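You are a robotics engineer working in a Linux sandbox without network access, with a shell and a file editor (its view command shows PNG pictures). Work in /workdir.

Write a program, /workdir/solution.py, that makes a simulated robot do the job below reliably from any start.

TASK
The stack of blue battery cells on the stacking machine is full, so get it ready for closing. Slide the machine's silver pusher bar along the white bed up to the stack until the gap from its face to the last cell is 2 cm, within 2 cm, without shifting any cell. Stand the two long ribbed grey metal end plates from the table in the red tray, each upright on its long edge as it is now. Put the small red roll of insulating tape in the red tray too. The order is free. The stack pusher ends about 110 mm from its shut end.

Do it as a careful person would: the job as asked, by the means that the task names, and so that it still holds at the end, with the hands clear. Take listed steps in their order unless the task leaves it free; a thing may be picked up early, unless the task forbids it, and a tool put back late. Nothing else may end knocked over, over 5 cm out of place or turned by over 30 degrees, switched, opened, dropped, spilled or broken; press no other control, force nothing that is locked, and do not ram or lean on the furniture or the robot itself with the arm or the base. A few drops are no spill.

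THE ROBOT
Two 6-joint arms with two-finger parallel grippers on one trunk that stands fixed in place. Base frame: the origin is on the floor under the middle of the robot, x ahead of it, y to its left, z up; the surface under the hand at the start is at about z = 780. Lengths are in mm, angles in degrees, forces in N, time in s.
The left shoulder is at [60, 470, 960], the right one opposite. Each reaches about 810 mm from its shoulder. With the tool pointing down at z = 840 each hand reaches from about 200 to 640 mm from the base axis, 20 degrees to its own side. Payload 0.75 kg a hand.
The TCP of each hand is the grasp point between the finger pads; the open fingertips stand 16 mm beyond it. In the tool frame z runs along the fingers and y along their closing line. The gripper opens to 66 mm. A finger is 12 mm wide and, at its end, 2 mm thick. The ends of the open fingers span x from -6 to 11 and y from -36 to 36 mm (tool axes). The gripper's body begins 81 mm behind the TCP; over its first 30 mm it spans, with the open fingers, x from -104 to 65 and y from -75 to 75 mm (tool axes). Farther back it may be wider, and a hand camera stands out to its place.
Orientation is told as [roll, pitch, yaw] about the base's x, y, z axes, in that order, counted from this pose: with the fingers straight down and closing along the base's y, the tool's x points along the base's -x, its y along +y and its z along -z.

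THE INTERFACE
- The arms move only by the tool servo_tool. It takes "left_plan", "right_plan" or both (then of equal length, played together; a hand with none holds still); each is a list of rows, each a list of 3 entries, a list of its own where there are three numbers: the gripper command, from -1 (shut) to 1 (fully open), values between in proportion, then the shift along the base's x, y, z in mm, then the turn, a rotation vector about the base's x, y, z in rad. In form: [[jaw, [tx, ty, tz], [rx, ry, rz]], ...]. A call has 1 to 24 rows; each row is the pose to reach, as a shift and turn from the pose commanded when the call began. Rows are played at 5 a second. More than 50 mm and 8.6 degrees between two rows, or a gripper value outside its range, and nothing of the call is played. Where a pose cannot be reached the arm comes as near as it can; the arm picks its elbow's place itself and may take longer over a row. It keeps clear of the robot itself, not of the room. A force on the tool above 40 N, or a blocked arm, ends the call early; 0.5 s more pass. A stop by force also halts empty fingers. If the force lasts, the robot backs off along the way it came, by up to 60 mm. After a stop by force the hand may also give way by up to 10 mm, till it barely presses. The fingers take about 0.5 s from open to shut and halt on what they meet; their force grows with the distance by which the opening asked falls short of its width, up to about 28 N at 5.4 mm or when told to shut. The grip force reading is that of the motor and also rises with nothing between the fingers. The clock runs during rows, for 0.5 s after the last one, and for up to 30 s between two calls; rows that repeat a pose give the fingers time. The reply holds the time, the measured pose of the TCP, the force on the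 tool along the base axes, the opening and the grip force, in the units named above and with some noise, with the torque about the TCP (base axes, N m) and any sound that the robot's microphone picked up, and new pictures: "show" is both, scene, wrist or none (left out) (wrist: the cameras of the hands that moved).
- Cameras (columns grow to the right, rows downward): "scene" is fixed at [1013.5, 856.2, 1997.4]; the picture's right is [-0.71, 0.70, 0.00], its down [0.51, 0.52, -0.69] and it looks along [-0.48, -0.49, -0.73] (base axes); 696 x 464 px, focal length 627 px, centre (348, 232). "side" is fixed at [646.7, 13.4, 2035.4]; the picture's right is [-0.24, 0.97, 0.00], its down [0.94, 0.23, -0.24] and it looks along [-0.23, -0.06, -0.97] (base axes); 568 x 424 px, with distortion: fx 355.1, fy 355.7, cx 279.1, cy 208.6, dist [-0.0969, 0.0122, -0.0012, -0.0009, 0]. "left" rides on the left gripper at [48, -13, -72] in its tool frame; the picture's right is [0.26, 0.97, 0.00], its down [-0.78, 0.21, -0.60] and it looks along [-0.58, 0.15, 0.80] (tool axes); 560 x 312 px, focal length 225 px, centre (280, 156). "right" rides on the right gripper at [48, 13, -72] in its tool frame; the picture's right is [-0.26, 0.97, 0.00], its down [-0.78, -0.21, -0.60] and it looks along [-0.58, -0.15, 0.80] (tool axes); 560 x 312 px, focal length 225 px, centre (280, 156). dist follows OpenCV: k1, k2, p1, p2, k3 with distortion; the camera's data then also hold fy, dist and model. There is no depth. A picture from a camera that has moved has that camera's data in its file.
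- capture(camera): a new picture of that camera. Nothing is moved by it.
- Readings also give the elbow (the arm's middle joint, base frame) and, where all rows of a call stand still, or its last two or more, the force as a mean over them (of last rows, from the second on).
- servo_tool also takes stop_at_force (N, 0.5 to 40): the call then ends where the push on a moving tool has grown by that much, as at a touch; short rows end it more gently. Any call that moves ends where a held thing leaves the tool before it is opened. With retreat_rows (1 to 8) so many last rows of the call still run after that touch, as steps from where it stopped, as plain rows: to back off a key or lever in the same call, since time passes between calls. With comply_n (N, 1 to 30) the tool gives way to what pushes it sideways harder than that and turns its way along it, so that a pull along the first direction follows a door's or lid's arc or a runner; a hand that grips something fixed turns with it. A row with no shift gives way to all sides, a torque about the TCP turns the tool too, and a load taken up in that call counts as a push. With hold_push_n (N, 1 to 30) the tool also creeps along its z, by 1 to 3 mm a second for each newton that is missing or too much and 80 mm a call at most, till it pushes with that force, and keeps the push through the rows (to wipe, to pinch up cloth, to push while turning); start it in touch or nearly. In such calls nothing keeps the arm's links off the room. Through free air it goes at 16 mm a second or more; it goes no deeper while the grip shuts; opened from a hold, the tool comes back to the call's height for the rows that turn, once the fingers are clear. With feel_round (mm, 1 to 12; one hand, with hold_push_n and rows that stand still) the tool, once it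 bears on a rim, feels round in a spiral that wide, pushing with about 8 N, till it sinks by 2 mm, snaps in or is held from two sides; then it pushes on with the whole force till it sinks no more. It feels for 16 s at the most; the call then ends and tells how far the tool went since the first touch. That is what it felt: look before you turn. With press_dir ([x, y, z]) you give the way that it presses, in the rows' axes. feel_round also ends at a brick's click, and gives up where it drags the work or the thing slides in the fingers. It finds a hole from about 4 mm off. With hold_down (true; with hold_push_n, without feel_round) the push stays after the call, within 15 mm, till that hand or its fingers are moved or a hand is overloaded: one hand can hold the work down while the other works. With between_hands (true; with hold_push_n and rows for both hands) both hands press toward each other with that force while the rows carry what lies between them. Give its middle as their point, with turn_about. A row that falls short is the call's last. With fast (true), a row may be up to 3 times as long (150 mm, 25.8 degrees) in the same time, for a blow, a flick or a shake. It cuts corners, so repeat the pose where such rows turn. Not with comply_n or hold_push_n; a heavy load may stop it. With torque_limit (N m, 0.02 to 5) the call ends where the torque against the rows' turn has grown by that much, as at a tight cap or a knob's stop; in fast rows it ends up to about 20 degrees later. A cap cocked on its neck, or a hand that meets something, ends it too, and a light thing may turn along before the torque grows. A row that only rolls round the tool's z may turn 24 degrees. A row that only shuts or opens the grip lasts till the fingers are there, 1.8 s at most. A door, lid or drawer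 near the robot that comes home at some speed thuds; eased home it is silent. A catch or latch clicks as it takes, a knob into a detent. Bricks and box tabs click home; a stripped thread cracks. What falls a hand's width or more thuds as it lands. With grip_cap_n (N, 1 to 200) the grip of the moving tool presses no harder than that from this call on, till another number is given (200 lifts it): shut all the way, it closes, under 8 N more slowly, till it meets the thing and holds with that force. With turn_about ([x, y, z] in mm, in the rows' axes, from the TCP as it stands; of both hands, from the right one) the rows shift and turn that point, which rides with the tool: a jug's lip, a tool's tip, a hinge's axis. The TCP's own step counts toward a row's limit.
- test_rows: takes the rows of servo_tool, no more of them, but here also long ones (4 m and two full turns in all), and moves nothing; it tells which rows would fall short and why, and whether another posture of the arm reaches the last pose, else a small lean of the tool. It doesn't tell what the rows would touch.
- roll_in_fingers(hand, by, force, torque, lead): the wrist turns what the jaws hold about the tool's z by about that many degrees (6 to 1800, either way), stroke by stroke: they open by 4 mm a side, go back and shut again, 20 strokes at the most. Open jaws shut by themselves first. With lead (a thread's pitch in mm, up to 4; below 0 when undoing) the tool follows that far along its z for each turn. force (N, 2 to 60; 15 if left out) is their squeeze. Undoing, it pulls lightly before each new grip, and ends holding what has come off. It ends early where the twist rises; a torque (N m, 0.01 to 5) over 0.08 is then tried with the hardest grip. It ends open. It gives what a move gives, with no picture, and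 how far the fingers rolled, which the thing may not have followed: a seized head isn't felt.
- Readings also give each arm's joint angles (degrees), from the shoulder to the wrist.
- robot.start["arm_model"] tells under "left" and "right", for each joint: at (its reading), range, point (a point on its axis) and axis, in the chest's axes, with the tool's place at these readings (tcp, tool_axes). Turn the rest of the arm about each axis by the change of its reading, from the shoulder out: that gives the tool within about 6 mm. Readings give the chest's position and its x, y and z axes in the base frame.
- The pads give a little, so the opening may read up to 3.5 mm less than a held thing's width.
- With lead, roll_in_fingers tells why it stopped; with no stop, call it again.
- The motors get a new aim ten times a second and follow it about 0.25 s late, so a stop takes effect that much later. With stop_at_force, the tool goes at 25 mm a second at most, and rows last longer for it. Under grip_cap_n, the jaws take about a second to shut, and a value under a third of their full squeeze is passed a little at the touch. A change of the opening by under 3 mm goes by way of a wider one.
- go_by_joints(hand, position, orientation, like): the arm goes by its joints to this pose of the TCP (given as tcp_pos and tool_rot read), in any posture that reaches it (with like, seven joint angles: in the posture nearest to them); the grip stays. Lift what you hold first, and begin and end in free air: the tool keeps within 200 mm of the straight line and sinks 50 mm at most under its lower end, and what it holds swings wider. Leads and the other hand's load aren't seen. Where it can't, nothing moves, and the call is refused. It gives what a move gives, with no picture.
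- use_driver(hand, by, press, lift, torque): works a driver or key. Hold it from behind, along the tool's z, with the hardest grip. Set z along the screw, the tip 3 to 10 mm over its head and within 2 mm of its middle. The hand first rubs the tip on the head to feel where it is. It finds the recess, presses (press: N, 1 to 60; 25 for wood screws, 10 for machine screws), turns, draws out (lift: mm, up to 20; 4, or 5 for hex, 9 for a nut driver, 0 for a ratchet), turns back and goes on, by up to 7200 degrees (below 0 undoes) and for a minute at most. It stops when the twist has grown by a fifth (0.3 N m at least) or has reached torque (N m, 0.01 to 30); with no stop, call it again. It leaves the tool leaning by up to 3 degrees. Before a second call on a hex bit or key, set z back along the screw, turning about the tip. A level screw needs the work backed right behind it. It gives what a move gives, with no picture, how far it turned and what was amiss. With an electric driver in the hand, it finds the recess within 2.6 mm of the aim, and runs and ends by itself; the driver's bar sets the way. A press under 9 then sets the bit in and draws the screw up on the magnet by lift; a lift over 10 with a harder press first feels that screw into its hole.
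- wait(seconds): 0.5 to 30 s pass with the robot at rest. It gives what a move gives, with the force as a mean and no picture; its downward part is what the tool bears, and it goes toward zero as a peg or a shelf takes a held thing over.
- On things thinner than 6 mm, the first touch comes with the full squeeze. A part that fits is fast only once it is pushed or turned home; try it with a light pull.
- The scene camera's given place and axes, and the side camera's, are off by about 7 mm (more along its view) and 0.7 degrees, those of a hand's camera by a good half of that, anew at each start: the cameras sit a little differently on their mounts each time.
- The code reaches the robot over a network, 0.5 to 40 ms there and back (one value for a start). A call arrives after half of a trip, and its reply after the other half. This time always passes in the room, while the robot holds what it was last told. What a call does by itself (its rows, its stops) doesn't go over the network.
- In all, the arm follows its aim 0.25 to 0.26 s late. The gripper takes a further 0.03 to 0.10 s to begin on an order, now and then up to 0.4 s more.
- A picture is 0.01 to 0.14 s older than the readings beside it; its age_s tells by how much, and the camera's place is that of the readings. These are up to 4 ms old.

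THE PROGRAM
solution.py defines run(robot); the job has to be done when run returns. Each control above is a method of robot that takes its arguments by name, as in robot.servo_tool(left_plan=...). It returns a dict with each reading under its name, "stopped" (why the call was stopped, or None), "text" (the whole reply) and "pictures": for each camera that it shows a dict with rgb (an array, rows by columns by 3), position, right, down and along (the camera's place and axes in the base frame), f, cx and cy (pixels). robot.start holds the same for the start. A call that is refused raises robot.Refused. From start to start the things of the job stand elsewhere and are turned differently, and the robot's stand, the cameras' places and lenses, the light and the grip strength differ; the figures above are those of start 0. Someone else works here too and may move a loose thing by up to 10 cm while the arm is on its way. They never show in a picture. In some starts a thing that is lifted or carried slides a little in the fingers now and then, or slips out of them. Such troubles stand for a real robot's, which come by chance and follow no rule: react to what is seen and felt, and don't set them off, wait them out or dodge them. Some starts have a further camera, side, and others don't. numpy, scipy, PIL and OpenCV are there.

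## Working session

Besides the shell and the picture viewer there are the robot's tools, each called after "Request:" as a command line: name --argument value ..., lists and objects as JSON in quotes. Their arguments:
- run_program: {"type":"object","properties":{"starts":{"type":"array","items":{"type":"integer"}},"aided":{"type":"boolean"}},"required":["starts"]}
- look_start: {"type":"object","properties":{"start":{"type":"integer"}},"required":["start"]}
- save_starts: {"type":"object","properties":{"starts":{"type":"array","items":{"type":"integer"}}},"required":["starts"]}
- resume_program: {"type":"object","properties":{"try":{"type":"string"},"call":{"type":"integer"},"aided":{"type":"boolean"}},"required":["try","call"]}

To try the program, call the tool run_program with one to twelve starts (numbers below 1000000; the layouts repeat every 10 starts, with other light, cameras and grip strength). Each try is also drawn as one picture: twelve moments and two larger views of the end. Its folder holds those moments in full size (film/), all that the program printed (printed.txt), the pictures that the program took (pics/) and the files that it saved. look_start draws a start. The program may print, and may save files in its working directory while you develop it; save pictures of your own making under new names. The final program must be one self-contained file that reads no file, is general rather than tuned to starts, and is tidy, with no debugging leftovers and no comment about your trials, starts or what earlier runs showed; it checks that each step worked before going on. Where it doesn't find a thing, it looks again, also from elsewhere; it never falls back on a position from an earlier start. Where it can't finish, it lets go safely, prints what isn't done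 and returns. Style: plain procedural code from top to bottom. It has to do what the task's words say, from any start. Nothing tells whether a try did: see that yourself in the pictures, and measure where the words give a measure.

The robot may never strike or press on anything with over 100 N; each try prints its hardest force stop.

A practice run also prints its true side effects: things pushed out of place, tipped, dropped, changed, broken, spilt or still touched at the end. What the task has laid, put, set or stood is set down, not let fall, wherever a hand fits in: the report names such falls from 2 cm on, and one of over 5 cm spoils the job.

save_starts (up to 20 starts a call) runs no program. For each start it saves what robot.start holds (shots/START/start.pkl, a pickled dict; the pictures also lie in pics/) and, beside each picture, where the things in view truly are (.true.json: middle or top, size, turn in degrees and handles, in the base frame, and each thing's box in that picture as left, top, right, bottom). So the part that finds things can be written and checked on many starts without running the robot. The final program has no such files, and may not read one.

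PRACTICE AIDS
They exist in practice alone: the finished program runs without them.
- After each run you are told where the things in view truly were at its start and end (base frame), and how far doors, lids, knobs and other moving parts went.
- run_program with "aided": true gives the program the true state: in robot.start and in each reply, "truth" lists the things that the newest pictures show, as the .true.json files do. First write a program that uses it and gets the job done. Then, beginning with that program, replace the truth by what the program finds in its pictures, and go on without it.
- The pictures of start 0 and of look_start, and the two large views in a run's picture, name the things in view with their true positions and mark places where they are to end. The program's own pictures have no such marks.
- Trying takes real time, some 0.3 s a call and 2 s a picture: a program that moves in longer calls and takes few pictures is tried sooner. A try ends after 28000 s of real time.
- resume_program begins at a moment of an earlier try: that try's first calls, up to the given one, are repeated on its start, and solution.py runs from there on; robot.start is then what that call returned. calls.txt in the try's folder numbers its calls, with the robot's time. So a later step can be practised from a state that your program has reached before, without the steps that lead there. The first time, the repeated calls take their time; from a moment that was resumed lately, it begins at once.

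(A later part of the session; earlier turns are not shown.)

Request:
run_program --starts '[20,21,22,23,28]' --aided true

```text
start 20: the program ran to its end; ended at 245 s after 237 calls; force stops 0; side effects: none; picture: runs/008_start20/film.png
truly, at the start (base frame, mm): stack pusher middle [788.0, 301.0, 899.0], slid to -150.0 (shut 90.0, open -500.0); ribbed end plate middle [274.0, 424.0, 816.0], turned 6.0 degrees; reject tray middle [395.0, 106.0, 805.0], turned 172.0 degrees; ribbed end plate middle [353.0, 400.0, 816.0], turned 0.0 degrees; insulating tape middle [390.0, -147.0, 789.0], turned 17.0 degrees; busbar middle [425.0, 563.0, 787.0], turned -87.0 degrees; stack press button middle [560.0, -485.0, 832.0], slid to -0.0 (shut 0.0, open 5.0); pusher back button middle [560.0, -430.0, 832.0], slid to -0.0 (shut 0.0, open 5.0); cell call button middle [560.0, -540.0, 832.0], slid to -0.0 (shut 0.0, open 5.0); busbar middle [473.0, 563.0, 787.0], turned -91.0 degrees; clamp switch middle [560.0, -608.0, 838.0], turned to -45.0 degrees (shut -45.0, open 45.0); busbar middle [425.0, 619.0, 787.0], turned -93.0 degrees; busbar tray middle [450.0, 620.0, 790.0], turned -90.0 degrees
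truly, at the end (base frame, mm): stack pusher middle [788.0, 170.0, 899.0], slid to -18.6 (shut 90.0, open -500.0); ribbed end plate middle [411.0, 159.0, 820.0], turned 79.0 degrees; reject tray middle [393.0, 104.0, 805.0], turned 172.0 degrees; ribbed end plate middle [392.0, 111.0, 820.0], turned 79.0 degrees; insulating tape middle [288.0, 66.0, 793.0], turned 53.0 degrees; busbar middle [425.0, 563.0, 787.0], turned -87.0 degrees; pusher back button middle [560.0, -430.0, 832.0], slid to -0.0 (shut 0.0, open 5.0); stack press button middle [560.0, -485.0, 832.0], slid to -0.0 (shut 0.0, open 5.0); busbar middle [473.0, 563.0, 787.0], turned -91.0 degrees; cell call button middle [560.0, -540.0, 832.0], slid to -0.0 (shut 0.0, open 5.0); busbar middle [425.0, 619.0, 787.0], turned -93.0 degrees; busbar tray middle [450.0, 620.0, 790.0], turned -90.0 degrees; clamp switch middle [560.0, -608.0, 838.0], turned to -45.0 degrees (shut -45.0, open 45.0); busbar middle [473.0, 619.0, 787.0], turned -94.0 degrees; busbar middle [425.0, 675.0, 787.0], turned -94.0 degrees; busbar middle [473.0, 675.0, 787.0], turned -89.0 degrees
truly, parts that move: stack pusher slides from 90 (shut) to -500 (open) mm: -150 at the start, -150 to -18.6 on the way, -18.6 at the end; stack press button slides from 0 (shut) to 5 (open) mm: -0 at the start, -0 to -0 on the way, -0 at the end; pusher back button slides from 0 (shut) to 5 (open) mm: -0 at the start, -0 to -0 on the way, -0 at the end; cell call button slides from 0 (shut) to 5 (open) mm: -0 at the start, -0 to -0 on the way, -0 at the end; clamp switch turns from -45 (shut) to 45 (open) degrees: -45 at the start, -45 to -45 on the way, -45 at the end; hold-down clamp slides from 0 (shut) to 10 (open) mm: -0 at the start, -0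 to -0 on the way, -0 at the end

start 21: the program ran to its end; ended at 657 s after 710 calls; force stops 0; side effects: none; picture: runs/008_start21/film.png
truly, at the start (base frame, mm): stack pusher middle [788.0, 301.0, 899.0], slid to -150.0 (shut 90.0, open -500.0); ribbed end plate middle [283.0, 400.0, 816.0], turned 0.0 degrees; reject tray middle [345.0, 70.0, 805.0], turned -90.0 degrees; ribbed end plate middle [353.0, 400.0, 816.0], turned 0.0 degrees; insulating tape middle [364.0, -160.0, 789.0], turned -127.0 degrees; stack press button middle [560.0, -485.0, 832.0], slid to -0.0 (shut 0.0, open 5.0); pusher back button middle [560.0, -430.0, 832.0], slid to -0.0 (shut 0.0, open 5.0); cell call button middle [560.0, -540.0, 832.0], slid to -0.0 (shut 0.0, open 5.0); clamp switch middle [560.0, -608.0, 838.0], turned to -45.0 degrees (shut -45.0, open 45.0)
truly, at the end (base frame, mm): stack pusher middle [788.0, 166.0, 899.0], slid to -14.6 (shut 90.0, open -500.0); ribbed end plate middle [283.0, 400.0, 816.0], turned 0.0 degrees; reject tray middle [343.0, 80.0, 805.0], turned -89.0 degrees; ribbed end plate middle [362.0, 82.0, 820.0], turned -1.0 degrees; insulating tape middle [407.0, -3.0, 793.0], turned -175.0 degrees; busbar middle [425.0, 563.0, 787.0], turned -87.0 degrees; pusher back button middle [560.0, -430.0, 832.0], slid to -0.0 (shut 0.0, open 5.0); busbar middle [473.0, 563.0, 787.0], turned -91.0 degrees; stack press button middle [560.0, -485.0, 832.0], slid to -0.0 (shut 0.0, open 5.0); busbar middle [425.0, 619.0, 787.0], turned -93.0 degrees; cell call button middle [560.0, -540.0, 832.0], slid to -0.0 (shut 0.0, open 5.0); busbar tray middle [450.0, 620.0, 790.0], turned -90.0 degrees; busbar middle [473.0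, 619.0, 787.0], turned -94.0 degrees; clamp switch middle [560.0, -608.0, 838.0], turned to -45.0 degrees (shut -45.0, open 45.0); busbar middle [425.0, 675.0, 787.0], turned -94.0 degrees; busbar middle [473.0, 675.0, 787.0], turned -89.0 degrees
truly, parts that move: stack pusher slides from 90 (shut) to -500 (open) mm: -150 at the start, -150 to -14.6 on the way, -14.6 at the end; stack press button slides from 0 (shut) to 5 (open) mm: -0 at the start, -0 to -0 on the way, -0 at the end; pusher back button slides from 0 (shut) to 5 (open) mm: -0 at the start, -0 to -0 on the way, -0 at the end; cell call button slides from 0 (shut) to 5 (open) mm: -0 at the start, -0 to -0 on the way, -0 at the end; clamp switch turns from -45 (shut) to 45 (open) degrees: -45 at the start, -45 to -45 on the way, -45 at the end; hold-down clamp slides from 0 (shut) to 10 (open) mm: -0 at the start, -0 to -0 on the way, -0 at the end
Not done: standing the end plates in the tray (the left camera does not find the tray).

start 22: the program ran to its end; ended at 815 s after 862 calls; force stops 0; side effects: none; picture: runs/008_start22/film.png
truly, at the start (base frame, mm): stack pusher middle [788.0, 301.0, 899.0], slid to -150.0 (shut 90.0, open -500.0); ribbed end plate middle [283.0, 400.0, 816.0], turned 0.0 degrees; reject tray middle [345.0, 70.0, 805.0], turned -90.0 degrees; ribbed end plate middle [336.0, 416.0, 816.0], turned 174.0 degrees; insulating tape middle [355.0, -207.0, 789.0], turned 117.0 degrees; busbar middle [425.0, 563.0, 787.0], turned -87.0 degrees; busbar middle [473.0, 563.0, 787.0], turned -91.0 degrees; busbar middle [425.0, 619.0, 787.0], turned -93.0 degrees; stack press button middle [560.0, -485.0, 832.0], slid to -0.0 (shut 0.0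, open 5.0); pusher back button middle [560.0, -430.0, 832.0], slid to -0.0 (shut 0.0, open 5.0); busbar tray middle [450.0, 620.0, 790.0], turned -90.0 degrees; cell call button middle [560.0, -540.0, 832.0], slid to -0.0 (shut 0.0, open 5.0); busbar middle [473.0, 619.0, 787.0], turned -94.0 degrees; clamp switch middle [560.0, -608.0, 838.0], turned to -45.0 degrees (shut -45.0, open 45.0); busbar middle [425.0, 675.0, 787.0], turned -94.0 degrees
truly, at the end (base frame, mm): stack pusher middle [788.0, 165.0, 899.0], slid to -13.6 (shut 90.0, open -500.0); ribbed end plate middle [281.0, 409.0, 816.0], turned -1.0 degrees; reject tray middle [346.0, 68.0, 805.0], turned -90.0 degrees; ribbed end plate middle [360.0, 65.0, 820.0], turned 179.0 degrees; insulating tape middle [403.0, -32.0, 793.0], turned 159.0 degrees; busbar middle [425.0, 563.0, 787.0], turned -87.0 degrees; pusher back button middle [560.0, -430.0, 832.0], slid to -0.0 (shut 0.0, open 5.0); stack press button middle [560.0, -485.0, 832.0], slid to -0.0 (shut 0.0, open 5.0); busbar middle [473.0, 563.0, 787.0], turned -91.0 degrees; cell call button middle [560.0, -540.0, 832.0], slid to -0.0 (shut 0.0, open 5.0); busbar middle [425.0, 619.0, 787.0], turned -93.0 degrees; busbar tray middle [450.0, 620.0, 790.0], turned -90.0 degrees; clamp switch middle [560.0, -608.0, 838.0], turned to -45.0 degrees (shut -45.0, open 45.0); busbar middle [473.0, 619.0, 787.0], turned -94.0 degrees; busbar middle [425.0, 675.0, 787.0], turned -94.0 degrees; busbar middle [473.0, 675.0, 787.0], turned -89.0 degrees
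truly, parts that move: stack pusher slides from 90 (shut) to -500 (open) mm: -150 at the start, -150 to -13.6 on the way, -13.6 at the end; stack press button slides from 0 (shut) to 5 (open) mm: -0 at the start, -0 to -0 on the way, -0 at the end; pusher back button slides from 0 (shut) to 5 (open) mm: -0 at the start, -0 to -0 on the way, -0 at the end; cell call button slides from 0 (shut) to 5 (open) mm: -0 at the start, -0 to -0 on the way, -0 at the end; clamp switch turns from -45 (shut) to 45 (open) degrees: -45 at the start, -45 to -45 on the way, -45 at the end; middle cupboard left door turns from 0 (shut) to 110 (open) degrees: 0 at the start, 0 to 0 on the way, 0 at the end; hold-down clamp slides from 0 (shut) to 10 (open) mm: -0 at the start, -0 to -0 on the way, -0 at the end
Not done: standing the end plates in the tray (the end plate does not come down to the tray's floor).

start 23: the program ran to its end; ended at 315 s after 275 calls; force stops 0; side effects: none; picture: runs/008_start23/film.png
truly, at the start (base frame, mm): stack pusher middle [788.0, 301.0, 899.0], slid to -150.0 (shut 90.0, open -500.0); ribbed end plate middle [283.0, 400.0, 816.0], turned 0.0 degrees; reject tray middle [393.0, 94.0, 805.0], turned -171.0 degrees; ribbed end plate middle [441.0, 383.0, 816.0], turned -140.0 degrees; insulating tape middle [361.0, -123.0, 789.0], turned -130.0 degrees; busbar middle [425.0, 563.0, 787.0], turned -87.0 degrees; stack press button middle [560.0, -485.0, 832.0], slid to -0.0 (shut 0.0, open 5.0); pusher back button middle [560.0, -430.0, 832.0], slid to -0.0 (shut 0.0, open 5.0); cell call button middle [560.0, -540.0, 832.0], slid to -0.0 (shut 0.0, open 5.0); busbar middle [473.0, 563.0, 787.0], turned -91.0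 degrees; clamp switch middle [560.0, -608.0, 838.0], turned to -45.0 degrees (shut -45.0, open 45.0); busbar middle [425.0, 619.0, 787.0], turned -93.0 degrees; busbar tray middle [450.0, 620.0, 790.0], turned -90.0 degrees
truly, at the end (base frame, mm): stack pusher middle [788.0, 166.0, 899.0], slid to -15.1 (shut 90.0, open -500.0); ribbed end plate middle [382.0, 163.0, 820.0], turned 98.0 degrees; reject tray middle [393.0, 94.0, 805.0], turned -171.0 degrees; ribbed end plate middle [389.0, 105.0, 820.0], turned -82.0 degrees; insulating tape middle [347.0, 40.0, 793.0], turned -87.0 degrees; busbar middle [425.0, 563.0, 787.0], turned -87.0 degrees; pusher back button middle [560.0, -430.0, 832.0], slid to -0.0 (shut 0.0, open 5.0); stack press button middle [560.0, -485.0, 832.0], slid to -0.0 (shut 0.0, open 5.0); busbar middle [473.0, 563.0, 787.0], turned -91.0 degrees; cell call button middle [560.0, -540.0, 832.0], slid to -0.0 (shut 0.0, open 5.0); busbar middle [425.0, 619.0, 787.0], turned -93.0 degrees; busbar tray middle [450.0, 620.0, 790.0], turned -90.0 degrees; clamp switch middle [560.0, -608.0, 838.0], turned to -45.0 degrees (shut -45.0, open 45.0); busbar middle [473.0, 619.0, 787.0], turned -94.0 degrees; busbar middle [425.0, 675.0, 787.0], turned -94.0 degrees; busbar middle [473.0, 675.0, 787.0], turned -89.0 degrees
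truly, parts that move: stack pusher slides from 90 (shut) to -500 (open) mm: -150 at the start, -150 to -15.1 on the way, -15.1 at the end; stack press button slides from 0 (shut) to 5 (open) mm: -0 at the start, -0 to -0 on the way, -0 at the end; pusher back button slides from 0 (shut) to 5 (open) mm: -0 at the start, -0 to -0 on the way, -0 at the end; cell call button slides from 0 (shut) to 5 (open) mm: -0 at the start, -0 to -0 on the way, -0 at the end; clamp switch turns from -45 (shut) to 45 (open) degrees: -45 at the start, -45 to -45 on the way, -45 at the end; middle cupboard left door turns from 0 (shut) to 110 (open) degrees: 0 at the start, 0 to 0 on the way, 0 at the end; hold-down clamp slides from 0 (shut) to 10 (open) mm: -0 at the start, -0 to -0 on the way, -0 at the end

start 28: the program ran to its end; ended at 345 s after 300 calls; force stops 0; side effects: none; picture: runs/008_start28/film.png
truly, at the start (base frame, mm): stack pusher middle [788.0, 301.0, 899.0], slid to -150.0 (shut 90.0, open -500.0); ribbed end plate middle [274.0, 424.0, 816.0], turned 8.0 degrees; reject tray middle [387.0, 65.0, 805.0], turned -156.0 degrees; ribbed end plate middle [353.0, 400.0, 816.0], turned 0.0 degrees; insulating tape middle [265.0, -142.0, 789.0], turned 1.0 degrees; busbar middle [425.0, 563.0, 787.0], turned -87.0 degrees; busbar middle [473.0, 563.0, 787.0], turned -91.0 degrees; busbar middle [425.0, 619.0, 787.0], turned -93.0 degrees; busbar tray middle [450.0, 620.0, 790.0], turned -90.0 degrees; busbar middle [473.0, 619.0, 787.0], turned -94.0 degrees; stack press button middle [560.0, -485.0, 832.0], slid to -0.0 (shut 0.0, open 5.0); pusher back button middle [560.0, -430.0, 832.0], slid to -0.0 (shut 0.0, open 5.0);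 cell call button middle [560.0, -540.0, 832.0], slid to -0.0 (shut 0.0, open 5.0); clamp switch middle [560.0, -608.0, 838.0], turned to -45.0 degrees (shut -45.0, open 45.0); busbar middle [425.0, 675.0, 787.0], turned -94.0 degrees
truly, at the end (base frame, mm): stack pusher middle [788.0, 244.0, 899.0], slid to -92.8 (shut 90.0, open -500.0); ribbed end plate middle [361.0, 116.0, 820.0], turned -63.0 degrees; reject tray middle [386.0, 55.0, 805.0], turned -156.0 degrees; ribbed end plate middle [383.0, 65.0, 820.0], turned -64.0 degrees; insulating tape middle [360.0, -11.0, 793.0], turned -27.0 degrees; busbar middle [425.0, 563.0, 787.0], turned -87.0 degrees; pusher back button middle [560.0, -430.0, 832.0], slid to -0.0 (shut 0.0, open 5.0); stack press button middle [560.0, -485.0, 832.0], slid to -0.0 (shut 0.0, open 5.0); cell call button middle [560.0, -540.0, 832.0], slid to -0.0 (shut 0.0, open 5.0); busbar middle [473.0, 563.0, 787.0], turned -91.0 degrees; busbar middle [425.0, 619.0, 787.0], turned -93.0 degrees; busbar tray middle [450.0, 620.0, 790.0], turned -90.0 degrees; clamp switch middle [560.0, -608.0, 838.0], turned to -45.0 degrees (shut -45.0, open 45.0); busbar middle [473.0, 619.0, 787.0], turned -94.0 degrees; busbar middle [425.0, 675.0, 787.0], turned -94.0 degrees; main switch middle [325.0, -807.0, 852.0], turned to 0.0 degrees (shut -90.0, open 0.0)
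truly, parts that move: stack pusher slides from 90 (shut) to -500 (open) mm: -150 at the start, -150.1 to -92.8 on the way, -92.8 at the end; stack press button slides from 0 (shut) to 5 (open) mm: -0 at the start, -0 to -0 on the way, -0 at the end; pusher back button slides from 0 (shut) to 5 (open) mm: -0 at the start, -0 to -0 on the way, -0 at the end; cell call button slides from 0 (shut) to 5 (open) mm: -0 at the start, -0 to -0 on the way, -0 at the end; clamp switch turns from -45 (shut) to 45 (open) degrees: -45 at the start, -45 to -45 on the way, -45 at the end; middle cupboard right door turns from 0 (shut) to 110 (open) degrees: 0 at the start, 0 to 0 on the way, 0 at the end; middle cupboard left door turns from 0 (shut) to 110 (open) degrees: 0 at the start, 0 to 0 on the way, 0 at the end; main switch turns from -90 (shut) to 0 (open) degrees: 0 at the start, 0 to 0 on the way, 0 at the end
Not done: sliding the pusher up to the stack (the pusher does not slide).
```

```bash
cd /workdir; grep -n "TROUBLE\|lean\|calibrate\|stowed\|scene tray\|plate way" runs/008_start21/trace.txt | cut -c1-130 | head -40; echo; grep -n "TROUBLE\|lean\|calibrate\|stowed\|scene tray\|plate way" runs/008_start22/trace.txt | cut -c1-130 | head -30
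```

```text
4:   # scene tray [335.8 62.7 790.5 90.3] 0.93
9:   # calibrate right [342.2 70.7 780.5 90.4 -1.8 -0.98 -1.9] 1.00 0.94 -0.07
28:   # TROUBLE stow_tape the tape has moved
36:   # calibrate right [342.6 70.7 781.3 90.4 -1.8 -0.98 -1.9] 1.00 0.93 -0.10
93:   # scene tray [335.6 62.8 790.5 90.2] 0.76
99:   # scene tray [335.9 62.7 790.5 90.3] 0.89
100:   # calibrate right [343.4 70.9 781.2 90.3 -1.9 -1.2 -1.9] 1.00 0.92 -0.10
103:   # scene tray [335.7 62.6 790.5 90.3] 0.90
108:   # scene tray [335.8 62.7 790.5 90.3] 0.89
113:   # scene tray [336.2 62.7 790.5 90.4] 0.89
114:   # calibrate left [346.0 43.7 778.5 90.3 -4.5 -3.0 0.38] 0.77 0.95 -0.02
115:   # calibrate left [345.9 43.2 778.6 90.3 -4.5 -2.9 0.37] 0.78 0.95 -0.06
116:   # calibrate left [345.5 43.0 778.7 90.3 -4.6 -2.9 0.37] 0.76 0.95 -0.05
117:   # calibrate left [345.7 77.6 781.4 90.3 -0.00 -2.8 -0.09] 1.00 0.91 -0.08
120:   # scene tray [336.1 62.6 790.5 90.4] 0.90
122:   # stowed
127:   # plate way (0, 0)
160:   # scene tray [335.7 62.5 790.5 90.4] 0.88
167:   # scene tray [370.9 62.6 790.5 90.2] 0.74
176:   # scene tray [367.9 62.6 790.5 90.3] 0.81
191:   # lean 0.32 -1.75 [-0.39 11.7 63.4]
199:   # lean 0.26 -1.02 [0.79 11.5 31.9]
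206:   # lean -5.12 4.93 [-7.4 6.1 20.6]
233:   # lean 0.94 -4.17 [9.3 12.5 62.7]
241:   # lean 0.28 -1.99 [9.1 11.5 31.1]
248:   # lean -4.92 4.08 [0.85 7.0 19.1]
267:   # scene tray [370.0 66.4 790.5 90.4] 0.82
268:   # TROUBLE stow_plate the end plate does not come down to the tray's floor
290:   # scene tray [334.8 66.2 790.5 90.6] 0.87
296:   # calibrate left [344.6 79.7 782.1 90.6 -0.25 -2.8 0.06] 1.00 0.92 -0.14
300:   # stowed
305:   # plate way (0, 0)
341:   # scene tray [370.0 66.4 790.5 90.4] 0.76
360:   # lean 0.96 -0.99 [1.7 11.4 65.9]
368:   # lean 0.20 -0.43 [0.57 11.9 32.3]
375:   # lean -5.41 3.59 [-6.5 8.5 19.8]
403:   # lean 0.66 -0.01 [8.7 12.5 66.1]
411:   # lean 0.04 -0.70 [9.0 10.9 31.7]
418:   # lean -5.13 2.34 [0.08 6.7 17.9]
437:   # scene tray [369.9 67.8 790.5 90.4] 0.81

4:   # scene tray [356.5 63.0 782.8 89.3] 0.92
9:   # calibrate right [354.2 68.9 779.8 89.2 1.4 0.67 1.5] 0.99 0.89 -0.00
69:   # scene tray [378.7 63.0 782.8 89.7] 0.80
75:   # scene tray [356.6 63.1 782.8 89.3] 0.91
78:   # scene tray [356.7 63.0 782.8 89.4] 0.90
83:   # scene tray [356.5 63.0 782.8 89.3] 0.90
84:   # calibrate right [350.7 68.5 779.7 89.3 1.4 1.4 1.4] 1.00 0.79 -0.12
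87:   # scene tray [356.7 63.0 782.8 89.3] 0.90
92:   # scene tray [356.7 63.1 782.8 89.3] 0.90
97:   # scene tray [356.7 63.1 782.8 89.4] 0.90
98:   # calibrate left [346.5 38.7 778.3 89.2 -3.9 -2.0 2.5] 0.73 0.99 -0.05
99:   # calibrate left [346.7 38.8 778.2 89.2 -3.9 -2.1 2.5] 0.73 0.99 -0.05
100:   # calibrate left [346.6 38.2 778.4 89.2 -4.0 -2.0 2.5] 0.72 0.99 -0.08
101:   # calibrate left [344.8 70.4 780.4 89.2 0.17 -1.5 1.7] 1.00 0.94 -0.03
104:   # scene tray [356.7 63.1 782.8 89.3] 0.90
106:   # stowed
111:   # plate way (180, 0)
144:   # scene tray [356.7 63.0 782.8 89.3] 0.89
151:   # scene tray [393.6 62.7 782.8 89.4] 0.72
160:   # scene tray [380.8 62.8 782.8 89.0] 0.83
175:   # lean 0.31 -1.44 [0.11 11.9 63.6]
183:   # lean 0.32 -1.69 [0.87 10.8 31.4]
192:   # lean 0.61 2.71 [-1.3 9.2 6.4]
202:   # scene tray [357.9 62.8 782.8 89.4] 0.81
208:   # scene tray [357.7 62.9 782.8 89.3] 0.87
209:   # calibrate left [346.1 70.5 780.4 89.3 0.32 -1.8 1.7] 0.99 0.87 -0.17
212:   # scene tray [357.4 62.8 782.8 89.2] 0.87
215:   # stowed [-5.0 -14.4 2.8]
219:   # plate way (0, 0)
252:   # scene tray [358.3 62.8 782.8 89.3] 0.87
```

```bash
cd /workdir && awk '/# stack/{f=1} f' runs/008_start28/trace.txt | cut -c1-210 | head -44
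```

```text
   # stack [0.00 -129.0 0.00] 0.75 [949.7 70.7 873.7 -0.09 0.63 -0.08 0.69] 0.93 0.88
   # pusher [-0.37 153.1 4.6] 1.00 0.79 1.00
189 l t180 d[196 123 -73.0] p[691.8 301.5 1013.7] r[5.5 -45.4 -3.0] F[-23   9  -3] o65.6
190 l t182 d[20 2 -15.0] p[713.6 304.5 1000.7] r[5.2 -46 -2.8] F[-28   9  -6] o65.6
191 l t183 d[-2 -1 -18.0] p[714.1 304.9 987.7] r[5.1 -46.3 -2.5] F[ 5 -1  7] o65.6
192 l t184 d[-3 -2 -20.0] p[711.1 303.9 967.3] r[5.1 -46.2 -2.4] F[ 6 -2  6] o65.6
193 l t185 d[0 -1 -16.0] p[711.4 303.2 954.0] r[5 -46.4 -2.4] F[ 4 -1  7] o65.6
194 l t186 d[0 0 -2.0] p[711.5 303.1 951.2] r[5.1 -46.4 -2.4] F[ 4 -1  7] o65.6
195 l t190 d[0 0 0] p[707.8 288.8 947.4] r[4.4 -46.3 -2.9] F[-19   4   0] o22.8
196 l t191 d[-3 -13 0] p[707.1 288.8 945.4] r[5.4 -46 -4.0] F[-8  3  0] o25.1
197 l t193 d[-15 0 80.0] p[694.1 290.6 994.6] r[6.6 -43.4 -4.5] F[  0   1 -10] o25.1
   # TROUBLE close_pusher the pusher's fin is not between the fingers
198 l t195 d[-193 -109 65.0] p[505.6 178.9 1072.8] r[5 -19.8 -17.1] F[ 0  2 -8] o65.9
199 l t196 d[0 0 0] p[504.4 179 1074.4] r[4.9 -19.5 -17.1] F[ 0  1 -9] o65.9 PIC TRUE plate [361.0, 116.0, 820.0] -63.0 0 PUSH -150.1
   # stack [0.00 -123.0 0.00] 0.75 [947.3 70.8 873.5 -0.08 0.51 0.20 0.61] 0.96 0.89
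   # pusher [0.43 152.5 3.6] 0.93 0.77 1.00
200 l t199 d[194 123 -73.0] p[689.4 300.5 1015.6] r[5.5 -45.2 -3.1] F[-23   8  -5] o65.9
201 l t201 d[20 2 -16.0] p[711.3 304.1 1000.5] r[5.4 -45.8 -3.0] F[-27   8  -6] o65.9
202 l t202 d[-2 -1 -17.0] p[710.1 304.7 983.7] r[5.4 -45.7 -2.8] F[10 -4  5] o65.9
203 l t203 d[-1 -2 -16.0] p[709.4 303.9 971.3] r[5.2 -46.1 -2.6] F[ 6 -2  5] o65.9
204 l t204 d[-0 -1 -20.0] p[709.1 302.3 953.1] r[5.2 -46.3 -2.6] F[ 4 -1  6] o65.9
205 l t205 d[-0 0 -2.0] p[707.9 302.4 948.7] r[5.3 -46.1 -2.7] F[ 6 -2  5] o65.9
206 l t205 d[1 0 3.0] p[707.4 302.3 947.9] r[5.4 -45.9 -2.9] F[-25   9  -2] o65.9
207 l t206 d[2 0 4.0] p[708.6 301.7 951.8] r[5.4 -45.8 -3.0] F[-25   9  -3] o65.9
208 l t211 d[0 0 0] p[708.9 297 952.5] r[5.9 -46.2 -3.9] F[ 6 -5  6] o5.8
209 l t212 d[0 0 0] p[708.9 301 951.5] r[5.7 -45.7 -3.3] F[-19   7  -2] o18.2
210 l t213 d[-4 -15 0] p[707.3 291 953.0] r[5.5 -46 -3.8] F[-11   6   1] o17.9
211 l t214 d[-4 -15 0] p[706.6 290.3 952.9] r[6.6 -45.9 -4.8] F[-19  14  -1] o18.6
212 l t214 d[-5 -15 0] p[706.8 289.5 952.9] r[7.1 -46 -5.4] F[-18  19  -1] o19.5
213 l t215 d[-5 -15 0] p[706.4 287.1 953.0] r[7.9 -45.9 -6.7] F[ 7 11  2] o19.8
214 l t216 d[-6 -15 0] p[702.9 274.8 953.0] r[8.2 -46 -7.8] F[-11  23  -2] o19.9
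215 l t218 d[-6 -15 0] p[699.3 261.5 952.5] r[7.5 -46.2 -8.2] F[ 0 20  0] o19.8
216 l t219 d[-6 -15 0] p[696.9 255.6 952.2] r[7.4 -46 -8.5] F[ 6 19  1] o19.8
217 l t220 d[-7 -15 0] p[696.9 254 952.0] r[7.3 -46.2 -8.6] F[19 17  4] o19.8
218 l t221 d[-7 -15 0] p[695.9 255.4 951.5] r[7.7 -45.9 -8.7] F[-4  2 -1] o17.9 !stopped in row 3 (left hand): the arm was blocked (hand on something outside); the commanded pose is now the measured one
219 l t223 d[0 0 0] p[695.4 254.5 951.5] r[7.7 -45.8 -8.9] F[-4  2 -1] o19.5
220 l t225 d[-15 0 80.0] p[684.7 254.6 1008.1] r[8.1 -44.1 -9.1] F[-1  0 -9] o19.5
   # TROUBLE close_pusher the pusher does not slide
221 l t227 d[-261 -165 64.0] p[425.6 85.7 1091.3] r[4.3 -22.2 -17.1] F[-6  9 -9] o65.8
222 l t227 d[0 0 0] p[424.8 85.3 1092.0] r[4.2 -22.2 -17.0] F[-3  5 -8] o65.8 PIC TRUE plate [383.0, 65.0, 820.0] -64.0 0 PUSH -114.6
   # stack [0.00 -30.0 0.00] 0.85 [952.3 74.5 874.0 -0.12 0.82 -0.17 0.89] 0.95 1.00
   # pusher [-0.12 115.5 3.4] 0.97 0.79 1.00
223 l t231 d[267 179 -73.0] p[685.3 267 1027.4] r[4.7 -46.2 -2.3] F[-24  10  -4] o65.8
224 l t233 d[17 3 -19.0] p[702.8 270.4 1009.7] r[4.9 -46.3 -2.4] F[-27  11  -4] o65.8
```

```bash
cd /workdir && awk '/# stack/{f=1} f' runs/008_start20/trace.txt | cut -c1-110 | sed -n '7,30p'; echo;  awk '/# stack/{f=1} f' runs/008_start23/trace.txt | cut -c1-110 | sed -n '7,30p'; echo; awk '/# stack/{f=1} f' runs/008_start28/trace.txt | cut -c1-130 | sed -n '48,62p;98,116p'
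```

```text
198 l t187 d[1 -2 -12.0] p[704.8 309.6 959.4] r[-2.4 -45.6 -1.5] F[5 1 6] o65.7
199 l t188 d[-0 -1 -7.0] p[704.9 307.5 952.4] r[-2.4 -45.6 -1.5] F[4 0 7] o65.7
200 l t193 d[0 0 0] p[705.3 315.3 947.6] r[-2.3 -45.2 -0.50] F[-14   8   0] o5.5
201 l t194 d[0 0 0] p[703.8 309.5 947.5] r[-2.4 -45.2 -1.0] F[-10   3   1] o17.5
202 l t195 d[-4 -15 0] p[703.3 308.9 947.1] r[-1.5 -45.1 -1.8] F[-1  7  4] o18.0
203 l t196 d[-4 -15 0] p[703.1 308.3 947.1] r[-1 -45.1 -2.6] F[-19  18   0] o19.0
204 l t197 d[-5 -15 0] p[702.3 304.5 946.8] r[-0.60 -45.1 -3.4] F[-11  18   0] o19.3
205 l t198 d[-5 -15 0] p[700.1 295.9 946.9] r[-0.50 -45.1 -4.2] F[-8 21  0] o19.4
206 l t199 d[-6 -15 0] p[697 284.2 947.1] r[-0.50 -45.3 -5.2] F[ 7 16  4] o19.4
207 l t200 d[-6 -15 0] p[694.6 274.5 946.5] r[-0.60 -45.4 -5.9] F[ 7 17  3] o19.3
208 l t201 d[-6 -15 0] p[693.3 271.3 946.2] r[-0.70 -45.3 -6.4] F[16 18  6] o19.3
209 l t202 d[-7 -15 0] p[692.9 269.1 945.7] r[-0.80 -45.4 -6.4] F[20 23  6] o19.3
210 l t203 d[-7 -15 0] p[692.3 270.2 945.0] r[-0.20 -45.1 -6.8] F[-7  3  0] o17.3 !stopped in row 3 (left hand
211 l t204 d[0 0 0] p[693.1 270.4 945.7] r[-0.50 -45.4 -6.4] F[ 4 -1  1] o19.2
212 l t206 d[-15 0 80.0] p[679.8 269.9 1004.9] r[-0.10 -43.7 -6.8] F[-1  1 -9] o19.2
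   # TROUBLE close_pusher the pusher does not slide
213 l t208 d[-237 -171 70.0] p[445.1 100.3 1102.6] r[-2.9 -20.7 -16.0] F[-16  16 -11] o66.1
214 l t209 d[0 0 0] p[444.3 100 1103.4] r[-3 -20.7 -16.0] F[-8 10 -5] o66.1 PIC TRUE plate [392.0, 111.0, 820.
   # stack [0.00 -21.0 -9.0] 0.90 [943.3 84.1 874.6 0.03 0.02 -0.49 -0.28] 0.95 1.00
   # pusher [0.43 106.9 3.2] 0.98 1.00 1.00
215 l t213 d[235 171 -72.0] p[671.7 268.3 1030.1] r[-2.9 -45.9 -1.4] F[-20   7  -5] o66.1
216 l t214 d[18 2 -19.0] p[691.5 268.4 1010.5] r[-2.9 -46.1 -1.2] F[-22   7  -4] o66.1
217 l t215 d[-2 1 -19.0] p[691.9 269 993.0] r[-3.1 -46.4 -1.2] F[ 7 -2  6] o66.1
218 l t216 d[-2 1 -21.0] p[689.6 270 973.9] r[-3.1 -46.6 -1.2] F[ 5 -2  6] o66.1

193 l t195 d[-0 -1 -17.0] p[707.2 304.4 951.3] r[-7 -48.2 9.1] F[ 3 -1  6] o65.4
194 l t195 d[-1 -1 0] p[706.5 304.7 948.9] r[-6.8 -48.1 9.1] F[ 5 -1  4] o65.4
195 l t196 d[-0 -2 3.0] p[705.6 302.6 948.6] r[-6.8 -48 8.9] F[-12   5   0] o65.4
196 l t197 d[1 0 3.0] p[706.4 302.2 951.4] r[-6.8 -48 9.0] F[-18   7  -1] o65.4
197 l t202 d[0 0 0] p[706.6 304.1 952.4] r[-6.8 -47.6 9.5] F[-17   7   0] o5.1
198 l t203 d[0 0 0] p[707.5 303.1 953.6] r[-6.7 -48.1 9.1] F[ 5 -1  6] o17.5
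199 l t204 d[-4 -15 0] p[705.5 297.4 951.6] r[-6.2 -48 8.1] F[7 0 4] o17.7
200 l t205 d[-5 -15 0] p[704.4 296.6 951.1] r[-5.1 -48 6.8] F[-3 11  1] o19.1
201 l t206 d[-5 -15 0] p[704.4 295.9 951.1] r[-5 -47.9 6.7] F[-3 16  0] o19.0
202 l t207 d[-5 -15 0] p[701.4 286.5 950.6] r[-4.7 -47.7 5.7] F[-12  22  -2] o19.1
203 l t208 d[-6 -15 0] p[696.6 269.9 950.3] r[-4.6 -47.9 4.1] F[ 2 17  1] o19.1
204 l t209 d[-6 -15 0] p[692.3 257 950.2] r[-4.8 -47.9 3.2] F[ 2 18  1] o19.1
205 l t210 d[-7 -15 0] p[691.2 253.2 950.2] r[-4.7 -47.8 2.9] F[ 4 21  1] o19.0
206 l t211 d[-7 -15 0] p[691 252.1 950.2] r[-4.5 -47.8 2.5] F[ 2 26 -1] o19.0
207 l t213 d[-7 -15 0] p[690.4 254.1 950.4] r[-4.4 -47.6 2.7] F[-11   7  -3] o17.2 !stopped in row 3 (left han
208 l t214 d[0 -0 0] p[691.2 253.6 951.4] r[-4.8 -47.9 3.1] F[ 6 -3  2] o18.6
209 l t216 d[-15 0 80.0] p[679.4 251.7 1009.3] r[-3.7 -46.1 2.2] F[ 1  0 -8] o18.6
   # TROUBLE close_pusher the pusher does not slide
210 l t218 d[-235 -161 65.0] p[444.5 89.1 1096.3] r[-3.4 -23.6 -8.4] F[-7  9 -8] o65.6
211 l t219 d[0 0 0] p[443.3 88.4 1099.1] r[-3.7 -23.6 -8.3] F[-7  8 -7] o65.6 PIC TRUE plate [389.0, 105.0, 82
   # stack [0.00 -9.0 -3.0] 0.86 [948.8 72.9 873.7 0.08 -0.09 -0.40 -0.60] 0.95 1.00
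   # pusher [-0.27 107.5 4.5] 0.97 0.83 1.00
212 l t223 d[242 166 -73.0] p[679.8 255 1028.1] r[-7.6 -47.9 9.1] F[-18   9  -3] o65.6
213 l t224 d[17 4 -19.0] p[697.1 259.4 1008.4] r[-7.9 -48.4 9.5] F[-20   7  -3] o65.6

228 l t237 d[1 -1 -1.0] p[701.6 269.7 952.8] r[4.5 -47.1 -2.0] F[0 1 5] o65.8
229 l t242 d[0 0 0] p[698.5 261.2 947.8] r[5.3 -46.7 -3.9] F[-16   4   0] o5.7
230 l t243 d[0 0 0] p[700.1 266.4 947.8] r[4.7 -46.8 -2.7] F[-14   6   0] o17.8
231 l t244 d[-5 -15 0] p[698 260 947.9] r[5.1 -46.8 -3.4] F[-22  14  -1] o17.3
232 l t245 d[-5 -15 0] p[698 259.2 948.0] r[5.7 -46.9 -3.9] F[2 8 4] o16.6
233 l t246 d[-6 -15 0] p[697.2 258.4 948.3] r[6.7 -46.7 -5.0] F[-11  20  -1] o15.9
234 l t248 d[-6 -15 0] p[696.7 255.9 948.5] r[6.9 -46.8 -5.4] F[-13  26  -2] o15.7
235 l t249 d[-7 -15 0] p[696.3 253.5 948.6] r[7.3 -46.9 -6.0] F[ 0 23  2] o15.7
236 l t250 d[-7 -15 0] p[696.3 252.8 948.6] r[7.4 -46.9 -6.1] F[ 7 25  2] o15.7
237 l t251 d[-7 -15 0] p[696 253.8 948.5] r[7.5 -46.8 -6.2] F[-13   6  -2] o17.8 !stopped in row 3 (left hand): the arm was blocke
238 l t252 d[0 0 0] p[696.6 254.1 948.9] r[7 -47 -5.6] F[-5  2  0] o19.6
239 l t254 d[-15 0 80.0] p[684.8 250.9 1005.0] r[7.9 -45.1 -6.5] F[  1   2 -10] o19.6
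   # TROUBLE close_pusher the pusher does not slide
240 l t256 d[-261 -159 66.0] p[425.7 91.5 1092.4] r[4.5 -22.2 -16.8] F[-3  5 -9] o65.6
241 l t257 d[0 0 0] p[425.2 91 1093.2] r[4.4 -22.1 -16.7] F[-3  6 -9] o65.6 PIC TRUE plate [383.0, 65.0, 820.0] -64.0 0 PUSH -108.
272 l t303 d[-5 -15 0] p[697.7 249.9 947.9] r[5.1 -47 -3.0] F[-18  13   0] o17.7
273 l t304 d[-6 -15 0] p[697.3 248.7 947.9] r[6.1 -47.1 -3.9] F[-11  15   0] o16.4
274 l t305 d[-6 -15 0] p[697.3 248.1 947.9] r[6.7 -47.1 -4.6] F[-6 20  0] o15.7
275 l t306 d[-6 -15 0] p[696.8 246.4 948.0] r[7 -47.2 -5.0] F[ 6 18  1] o15.6
276 l t308 d[-7 -15 0] p[696.3 245.1 947.8] r[6.8 -47.2 -4.9] F[17 17  4] o15.6
277 l t309 d[-7 -15 0] p[696.1 244.5 947.9] r[7.5 -47.2 -5.7] F[ 8 26  3] o15.6
278 l t310 d[-8 -15 0] p[696.1 245.5 948.0] r[7.6 -47.3 -5.6] F[-1  1  0] o18.1 !stopped in row 3 (left hand): the arm was blocked
279 l t311 d[0 0 0] p[697.5 248 948.0] r[7.6 -47.3 -5.5] F[-1  2  1] o19.9
280 l t313 d[-15 0 80.0] p[685.2 244.4 1005.2] r[8.3 -45.5 -6.1] F[ 0  0 -9] o19.9
   # TROUBLE close_pusher the pusher does not slide
281 l t315 d[-261 -157 67.0] p[423.5 84.3 1092.0] r[4.1 -22.3 -16.9] F[ -6   8 -11] o65.9
282 l t316 d[0 0 0] p[422.5 84.6 1093.0] r[4 -22.1 -16.8] F[ -6  10 -11] o65.9 PIC TRUE plate [383.0, 65.0, 820.0] -64.0 0 PUSH -1
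   # stack [0.00 -27.0 0.00] 0.82 [950.7 76.5 873.7 -0.13 0.92 -0.14 0.99] 0.99 1.00
   # pusher [0.05 99.5 4.2] 0.97 0.77 1.00
283 l t320 d[261 167 -73.0] p[677 252.6 1027.8] r[4.7 -46.5 -2.6] F[-22  10  -4] o65.9
284 l t321 d[19 3 -19.0] p[697.1 256 1010.2] r[4.7 -46.8 -2.4] F[-25  11  -4] o65.9
285 l t322 d[-2 -0 -20.0] p[698.3 255.6 991.6] r[4.4 -47.1 -2.3] F[ 8 -4  7] o65.9
286 l t323 d[-3 0 -21.0] p[696.2 257.2 968.9] r[4.5 -47.1 -2.1] F[ 8 -4  6] o65.9
287 l t324 d[-1 -2 -17.0] p[696.5 256.2 958.3] r[4.2 -47.6 -1.9] F[ 4 -2  6] o65.9
```

```bash
cd /workdir && for s in 20 21 22 23; do echo start $s; awk '/# stack/{f=1} f' runs/008_start$s/trace.txt | grep -v "o6[56]\.[0-9]$\|#" | sed 's/ l t[0-9]* d\[[^]]*\]//; s/ r\[[^]]*\]//; s/PIC.*PUSH/PUSH/; s/!stopped.*/STOP/' | tr '\n' ';' | cut -c1-2300; echo; done
```

```text
start 20
200 p[705.3 315.3 947.6] F[-14   8   0] o5.5;201 p[703.8 309.5 947.5] F[-10   3   1] o17.5;202 p[703.3 308.9 947.1] F[-1  7  4] o18.0;203 p[703.1 308.3 947.1] F[-19  18   0] o19.0;204 p[702.3 304.5 946.8] F[-11  18   0] o19.3;205 p[700.1 295.9 946.9] F[-8 21  0] o19.4;206 p[697 284.2 947.1] F[ 7 16  4] o19.4;207 p[694.6 274.5 946.5] F[ 7 17  3] o19.3;208 p[693.3 271.3 946.2] F[16 18  6] o19.3;209 p[692.9 269.1 945.7] F[20 23  6] o19.3;210 p[692.3 270.2 945.0] F[-7  3  0] o17.3 STOP;211 p[693.1 270.4 945.7] F[ 4 -1  1] o19.2;212 p[679.8 269.9 1004.9] F[-1  1 -9] o19.2;214 p[444.3 100 1103.4] F[-8 10 -5] o66.1 PUSH -109.6;221 p[690.7 275.1 948.5] F[-7  4  1] o5.7;222 p[690.3 275.4 948.3] F[-8  4 -2] o17.6;223 p[688.1 269 947.9] F[4 4 3] o18.0;224 p[687.7 268.4 947.8] F[6 9 3] o18.8;225 p[687 267.2 947.7] F[ 3 14  3] o19.3;226 p[682.7 254.2 947.8] F[-1 17  2] o19.3;227 p[676 237.3 946.8] F[ 0 15  1] o19.4;228 p[671.1 224.4 946.0] F[ 3 15  2]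 o19.5;229 p[663.4 207.6 945.3] F[-3 19  1] o19.5;230 p[657.1 193.7 945.1] F[ 4 16  2] o19.5;231 p[652.6 184.2 945.2] F[-1 16  1] o19.5;232 p[650.6 180.1 945.0] F[-4 18  0] o19.5;233 p[651.5 178.4 945.8] F[-3  3  1] o21.4;234 p[640.4 179.6 1000.4] F[-1  1 -8] o21.4;236 p[444.1 99.9 1094.4] F[ 8 -7  2] o65.3 PUSH -18.6;

start 21
692 p[702 316.5 949.8] F[-18   6   0] o5.5;693 p[701.6 316.9 949.5] F[-10   4  -3] o17.2;694 p[700.1 310.5 949.7] F[-8  6  2] o18.2;695 p[699.8 310.1 949.6] F[-15  15   1] o19.1;696 p[699.7 309.6 949.5] F[-10  18   1] o19.4;697 p[697.5 301.7 949.5] F[-3 18  3] o19.5;698 p[694 288.1 949.5] F[ 2 18  2] o19.5;699 p[688.9 272.1 949.0] F[-4 19  1] o19.5;700 p[683.2 255.9 948.5] F[12 13  5] o19.5;701 p[675.1 236.2 947.7] F[-2 17  2] o19.5;702 p[670.8 224.4 947.6] F[-10  23  -1] o19.5;703 p[664.3 208.5 947.8] F[-6 22  2] o19.5;704 p[657.1 192.8 947.1] F[-10  24  -1] o19.5;705 p[650.5 179.7 946.6] F[-8 21  2] o19.5;706 p[652.3 179.9 945.9] F[ 0 -1  3] o21.2;707 p[640.8 180.6 997.1] F[ 1  0 -8] o21.2;709 p[418.6 106.1 1074.5] F[ 1  0 -8] o65.8 PUSH -14.6;

start 22
820 p[710.5 311.9 951.9] F[-4  0  6] o5.1;821 p[710.7 312.1 952.8] F[14 -4  3] o16.9;822 p[708.5 305.3 952.3] F[-9  7  1] o17.8;823 p[708.3 304.6 952.2] F[-8 13 -1] o19.0;824 p[708.2 304.3 952.2] F[ 4 13  2] o19.7;825 p[706.5 297.5 952.2] F[-3 19  0] o19.8;826 p[703.2 285.5 952.2] F[ 3 18  2] o19.8;827 p[701 277.5 952.1] F[-2 24  0] o19.7;828 p[700.1 276.7 952.0] F[10 21  5] o19.7;829 p[700 276.5 951.5] F[-13   6  -4] o16.9 STOP;830 p[699.8 276.8 951.5] F[-12   5  -3] o19.2;831 p[687.2 276.5 1011.9] F[-2  2 -8] o19.2;833 p[425.6 98.7 1101.1] F[-12  15 -13] o65.7 PUSH -120.0;835 p[500.2 178.7 1099.6] F[-15  11 -11] o65.7 PUSH -120.0;845 p[699.2 282.3 950.2] F[-1  0  3] o5.0;846 p[699.6 281.4 950.6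] F[ 3 -3  3] o17.1;847 p[697.4 275.9 949.9] F[-16  10  -2] o18.2;848 p[696.2 275.1 949.7] F[-9 12 -1] o18.9;849 p[696.1 274.4 949.9] F[-2 17  0] o19.6;850 p[692.9 265.8 949.7] F[-13  22  -2] o19.7;851 p[688 250.6 949.7] F[-17  22  -3] o19.7;852 p[682.3 234.8 949.9] F[-15  25  -3] o19.7;853 p[676.6 220.3 950.1] F[-15  25  -2] o19.7;854 p[668.5 200.7 950.0] F[-12  22  -1] o19.8;855 p[664.2 190.7 950.0] F[-6 22  0] o20.0;856 p[658.2 177.7 949.9] F[ 1 17  2] o20.0;857 p[655.4 172.2 950.0] F[-1 17  2] o19.8;858 p[655.3 170.2 947.7] F[1 0 2] o22.6;859 p[645.4 171.3 1004.4] F[-1  2 -9] o22.5;861 p[424.4 98.4 1087.4] F[ -2   2 -10] o65.7 PUSH -13.6;

start 23
197 p[706.6 304.1 952.4] F[-17   7   0] o5.1;198 p[707.5 303.1 953.6] F[ 5 -1  6] o17.5;199 p[705.5 297.4 951.6] F[7 0 4] o17.7;200 p[704.4 296.6 951.1] F[-3 11  1] o19.1;201 p[704.4 295.9 951.1] F[-3 16  0] o19.0;202 p[701.4 286.5 950.6] F[-12  22  -2] o19.1;203 p[696.6 269.9 950.3] F[ 2 17  1] o19.1;204 p[692.3 257 950.2] F[ 2 18  1] o19.1;205 p[691.2 253.2 950.2] F[ 4 21  1] o19.0;206 p[691 252.1 950.2] F[ 2 26 -1] o19.0;207 p[690.4 254.1 950.4] F[-11   7  -3] o17.2 STOP;208 p[691.2 253.6 951.4] F[ 6 -3  2] o18.6;209 p[679.4 251.7 1009.3] F[ 1  0 -8] o18.6;211 p[443.3 88.4 1099.1] F[-7  8 -7] o65.6 PUSH -105.7;217 p[696.6 258.6 949.2] F[ 1 -1  5] o5.1;218 p[696.5 258.6 948.9] F[ 2 -1  5] o16.9;219 p[694.8 256.2 948.7] F[-17  13  -1] o16.3;220 p[694.5 255.3 948.5] F[-7 14  2] o16.2;221 p[694.4 254.2 948.7] F[-2 18  2] o15.4;222 p[690.5 242.2 948.3] F[12 10  4] o15.2;223 p[684.8 228.5 947.8] F[ 2 16  3] o15.2;224 p[679.5 214.4 947.6] F[-7 24 -1] o15.2;225 p[675.3 204 947.6] F[12 15  4] o15.2;226 p[672.2 195.9 947.3] F[16 14  4] o15.4;227 p[671.6 194.6 947.1] F[ 1 28  0] o15.2;228 p[671.3 196.3 947.9] F[-13   9  -2] o17.1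 STOP;229 p[672.4 196.7 948.8] F[10 -6  4] o18.4;230 p[659.6 194 1005.9] F[ 2  0 -8] o19.0;232 p[445.6 87.5 1086.0] F[ 0  1 -8] o66.0 PUSH -45.1;240 p[670.4 197.1 948.4] F[ 4 -4  7] o5.3;241 p[669.8 196.5 947.1] F[-3  1  4] o17.1;242 p[669.2 194.4 947.6] F[6 0 5] o16.7;243 p[667.6 193.7 946.4] F[-11  19  -1] o15.6;244 p[666.7 191.5 946.7] F[12  9  6] o15.2;245 p[666.1 189.9 946.4] F[ 0 23  0] o15.3;246 p[665.6 189 946.6] F[-3 32 -1] o15.4;247 p[665.3 188 946.4] F[ 5 32 -1] o15.3;248 p[664.9 189.9 947.6] F[-14  10  -2] o17.2 STOP;249 p[666.2 190.8 948.1] F[2 1 1] o19.1;250 p[653.5 187.2 1004.9] F[ 2  0 -9] o19.1;252 p[445.8 86.8 1085.4] F[ 0  0 -7] o65.9 PUSH -40.0;262 p[674.4 192 953.6] F[ 0 -2  5] o5.2;263 p[674.3 191.9 953.4] F[-8  5  1] o17.1;264 p[671.1 185.6 953.4] F[-15  14  -1] o17.5;265 p[670.2 185.2 953.1] F[-7 14  0] o17.9;266 p[669.5 184.4 953.0] F[ 3 11  6] o18.7;267 p[667.5 179.2 952.3] F[ 3 15  2] o18.7;268 p[663.4 170.1 951.3] F[12  9  3] o18.9;269 p[659.3 164.1 951.4] F[ 3 15  1] o18.9;270 p[658 161.5 951.3] F[-1 17  0] o18.9;271 p[658.9 160 950.9] F[ 0 -2  2] o20.5;272 p[647.1 159 1003.7] F[ 3  0 -7] o20.5;274 p[445 87.5 1083.
```

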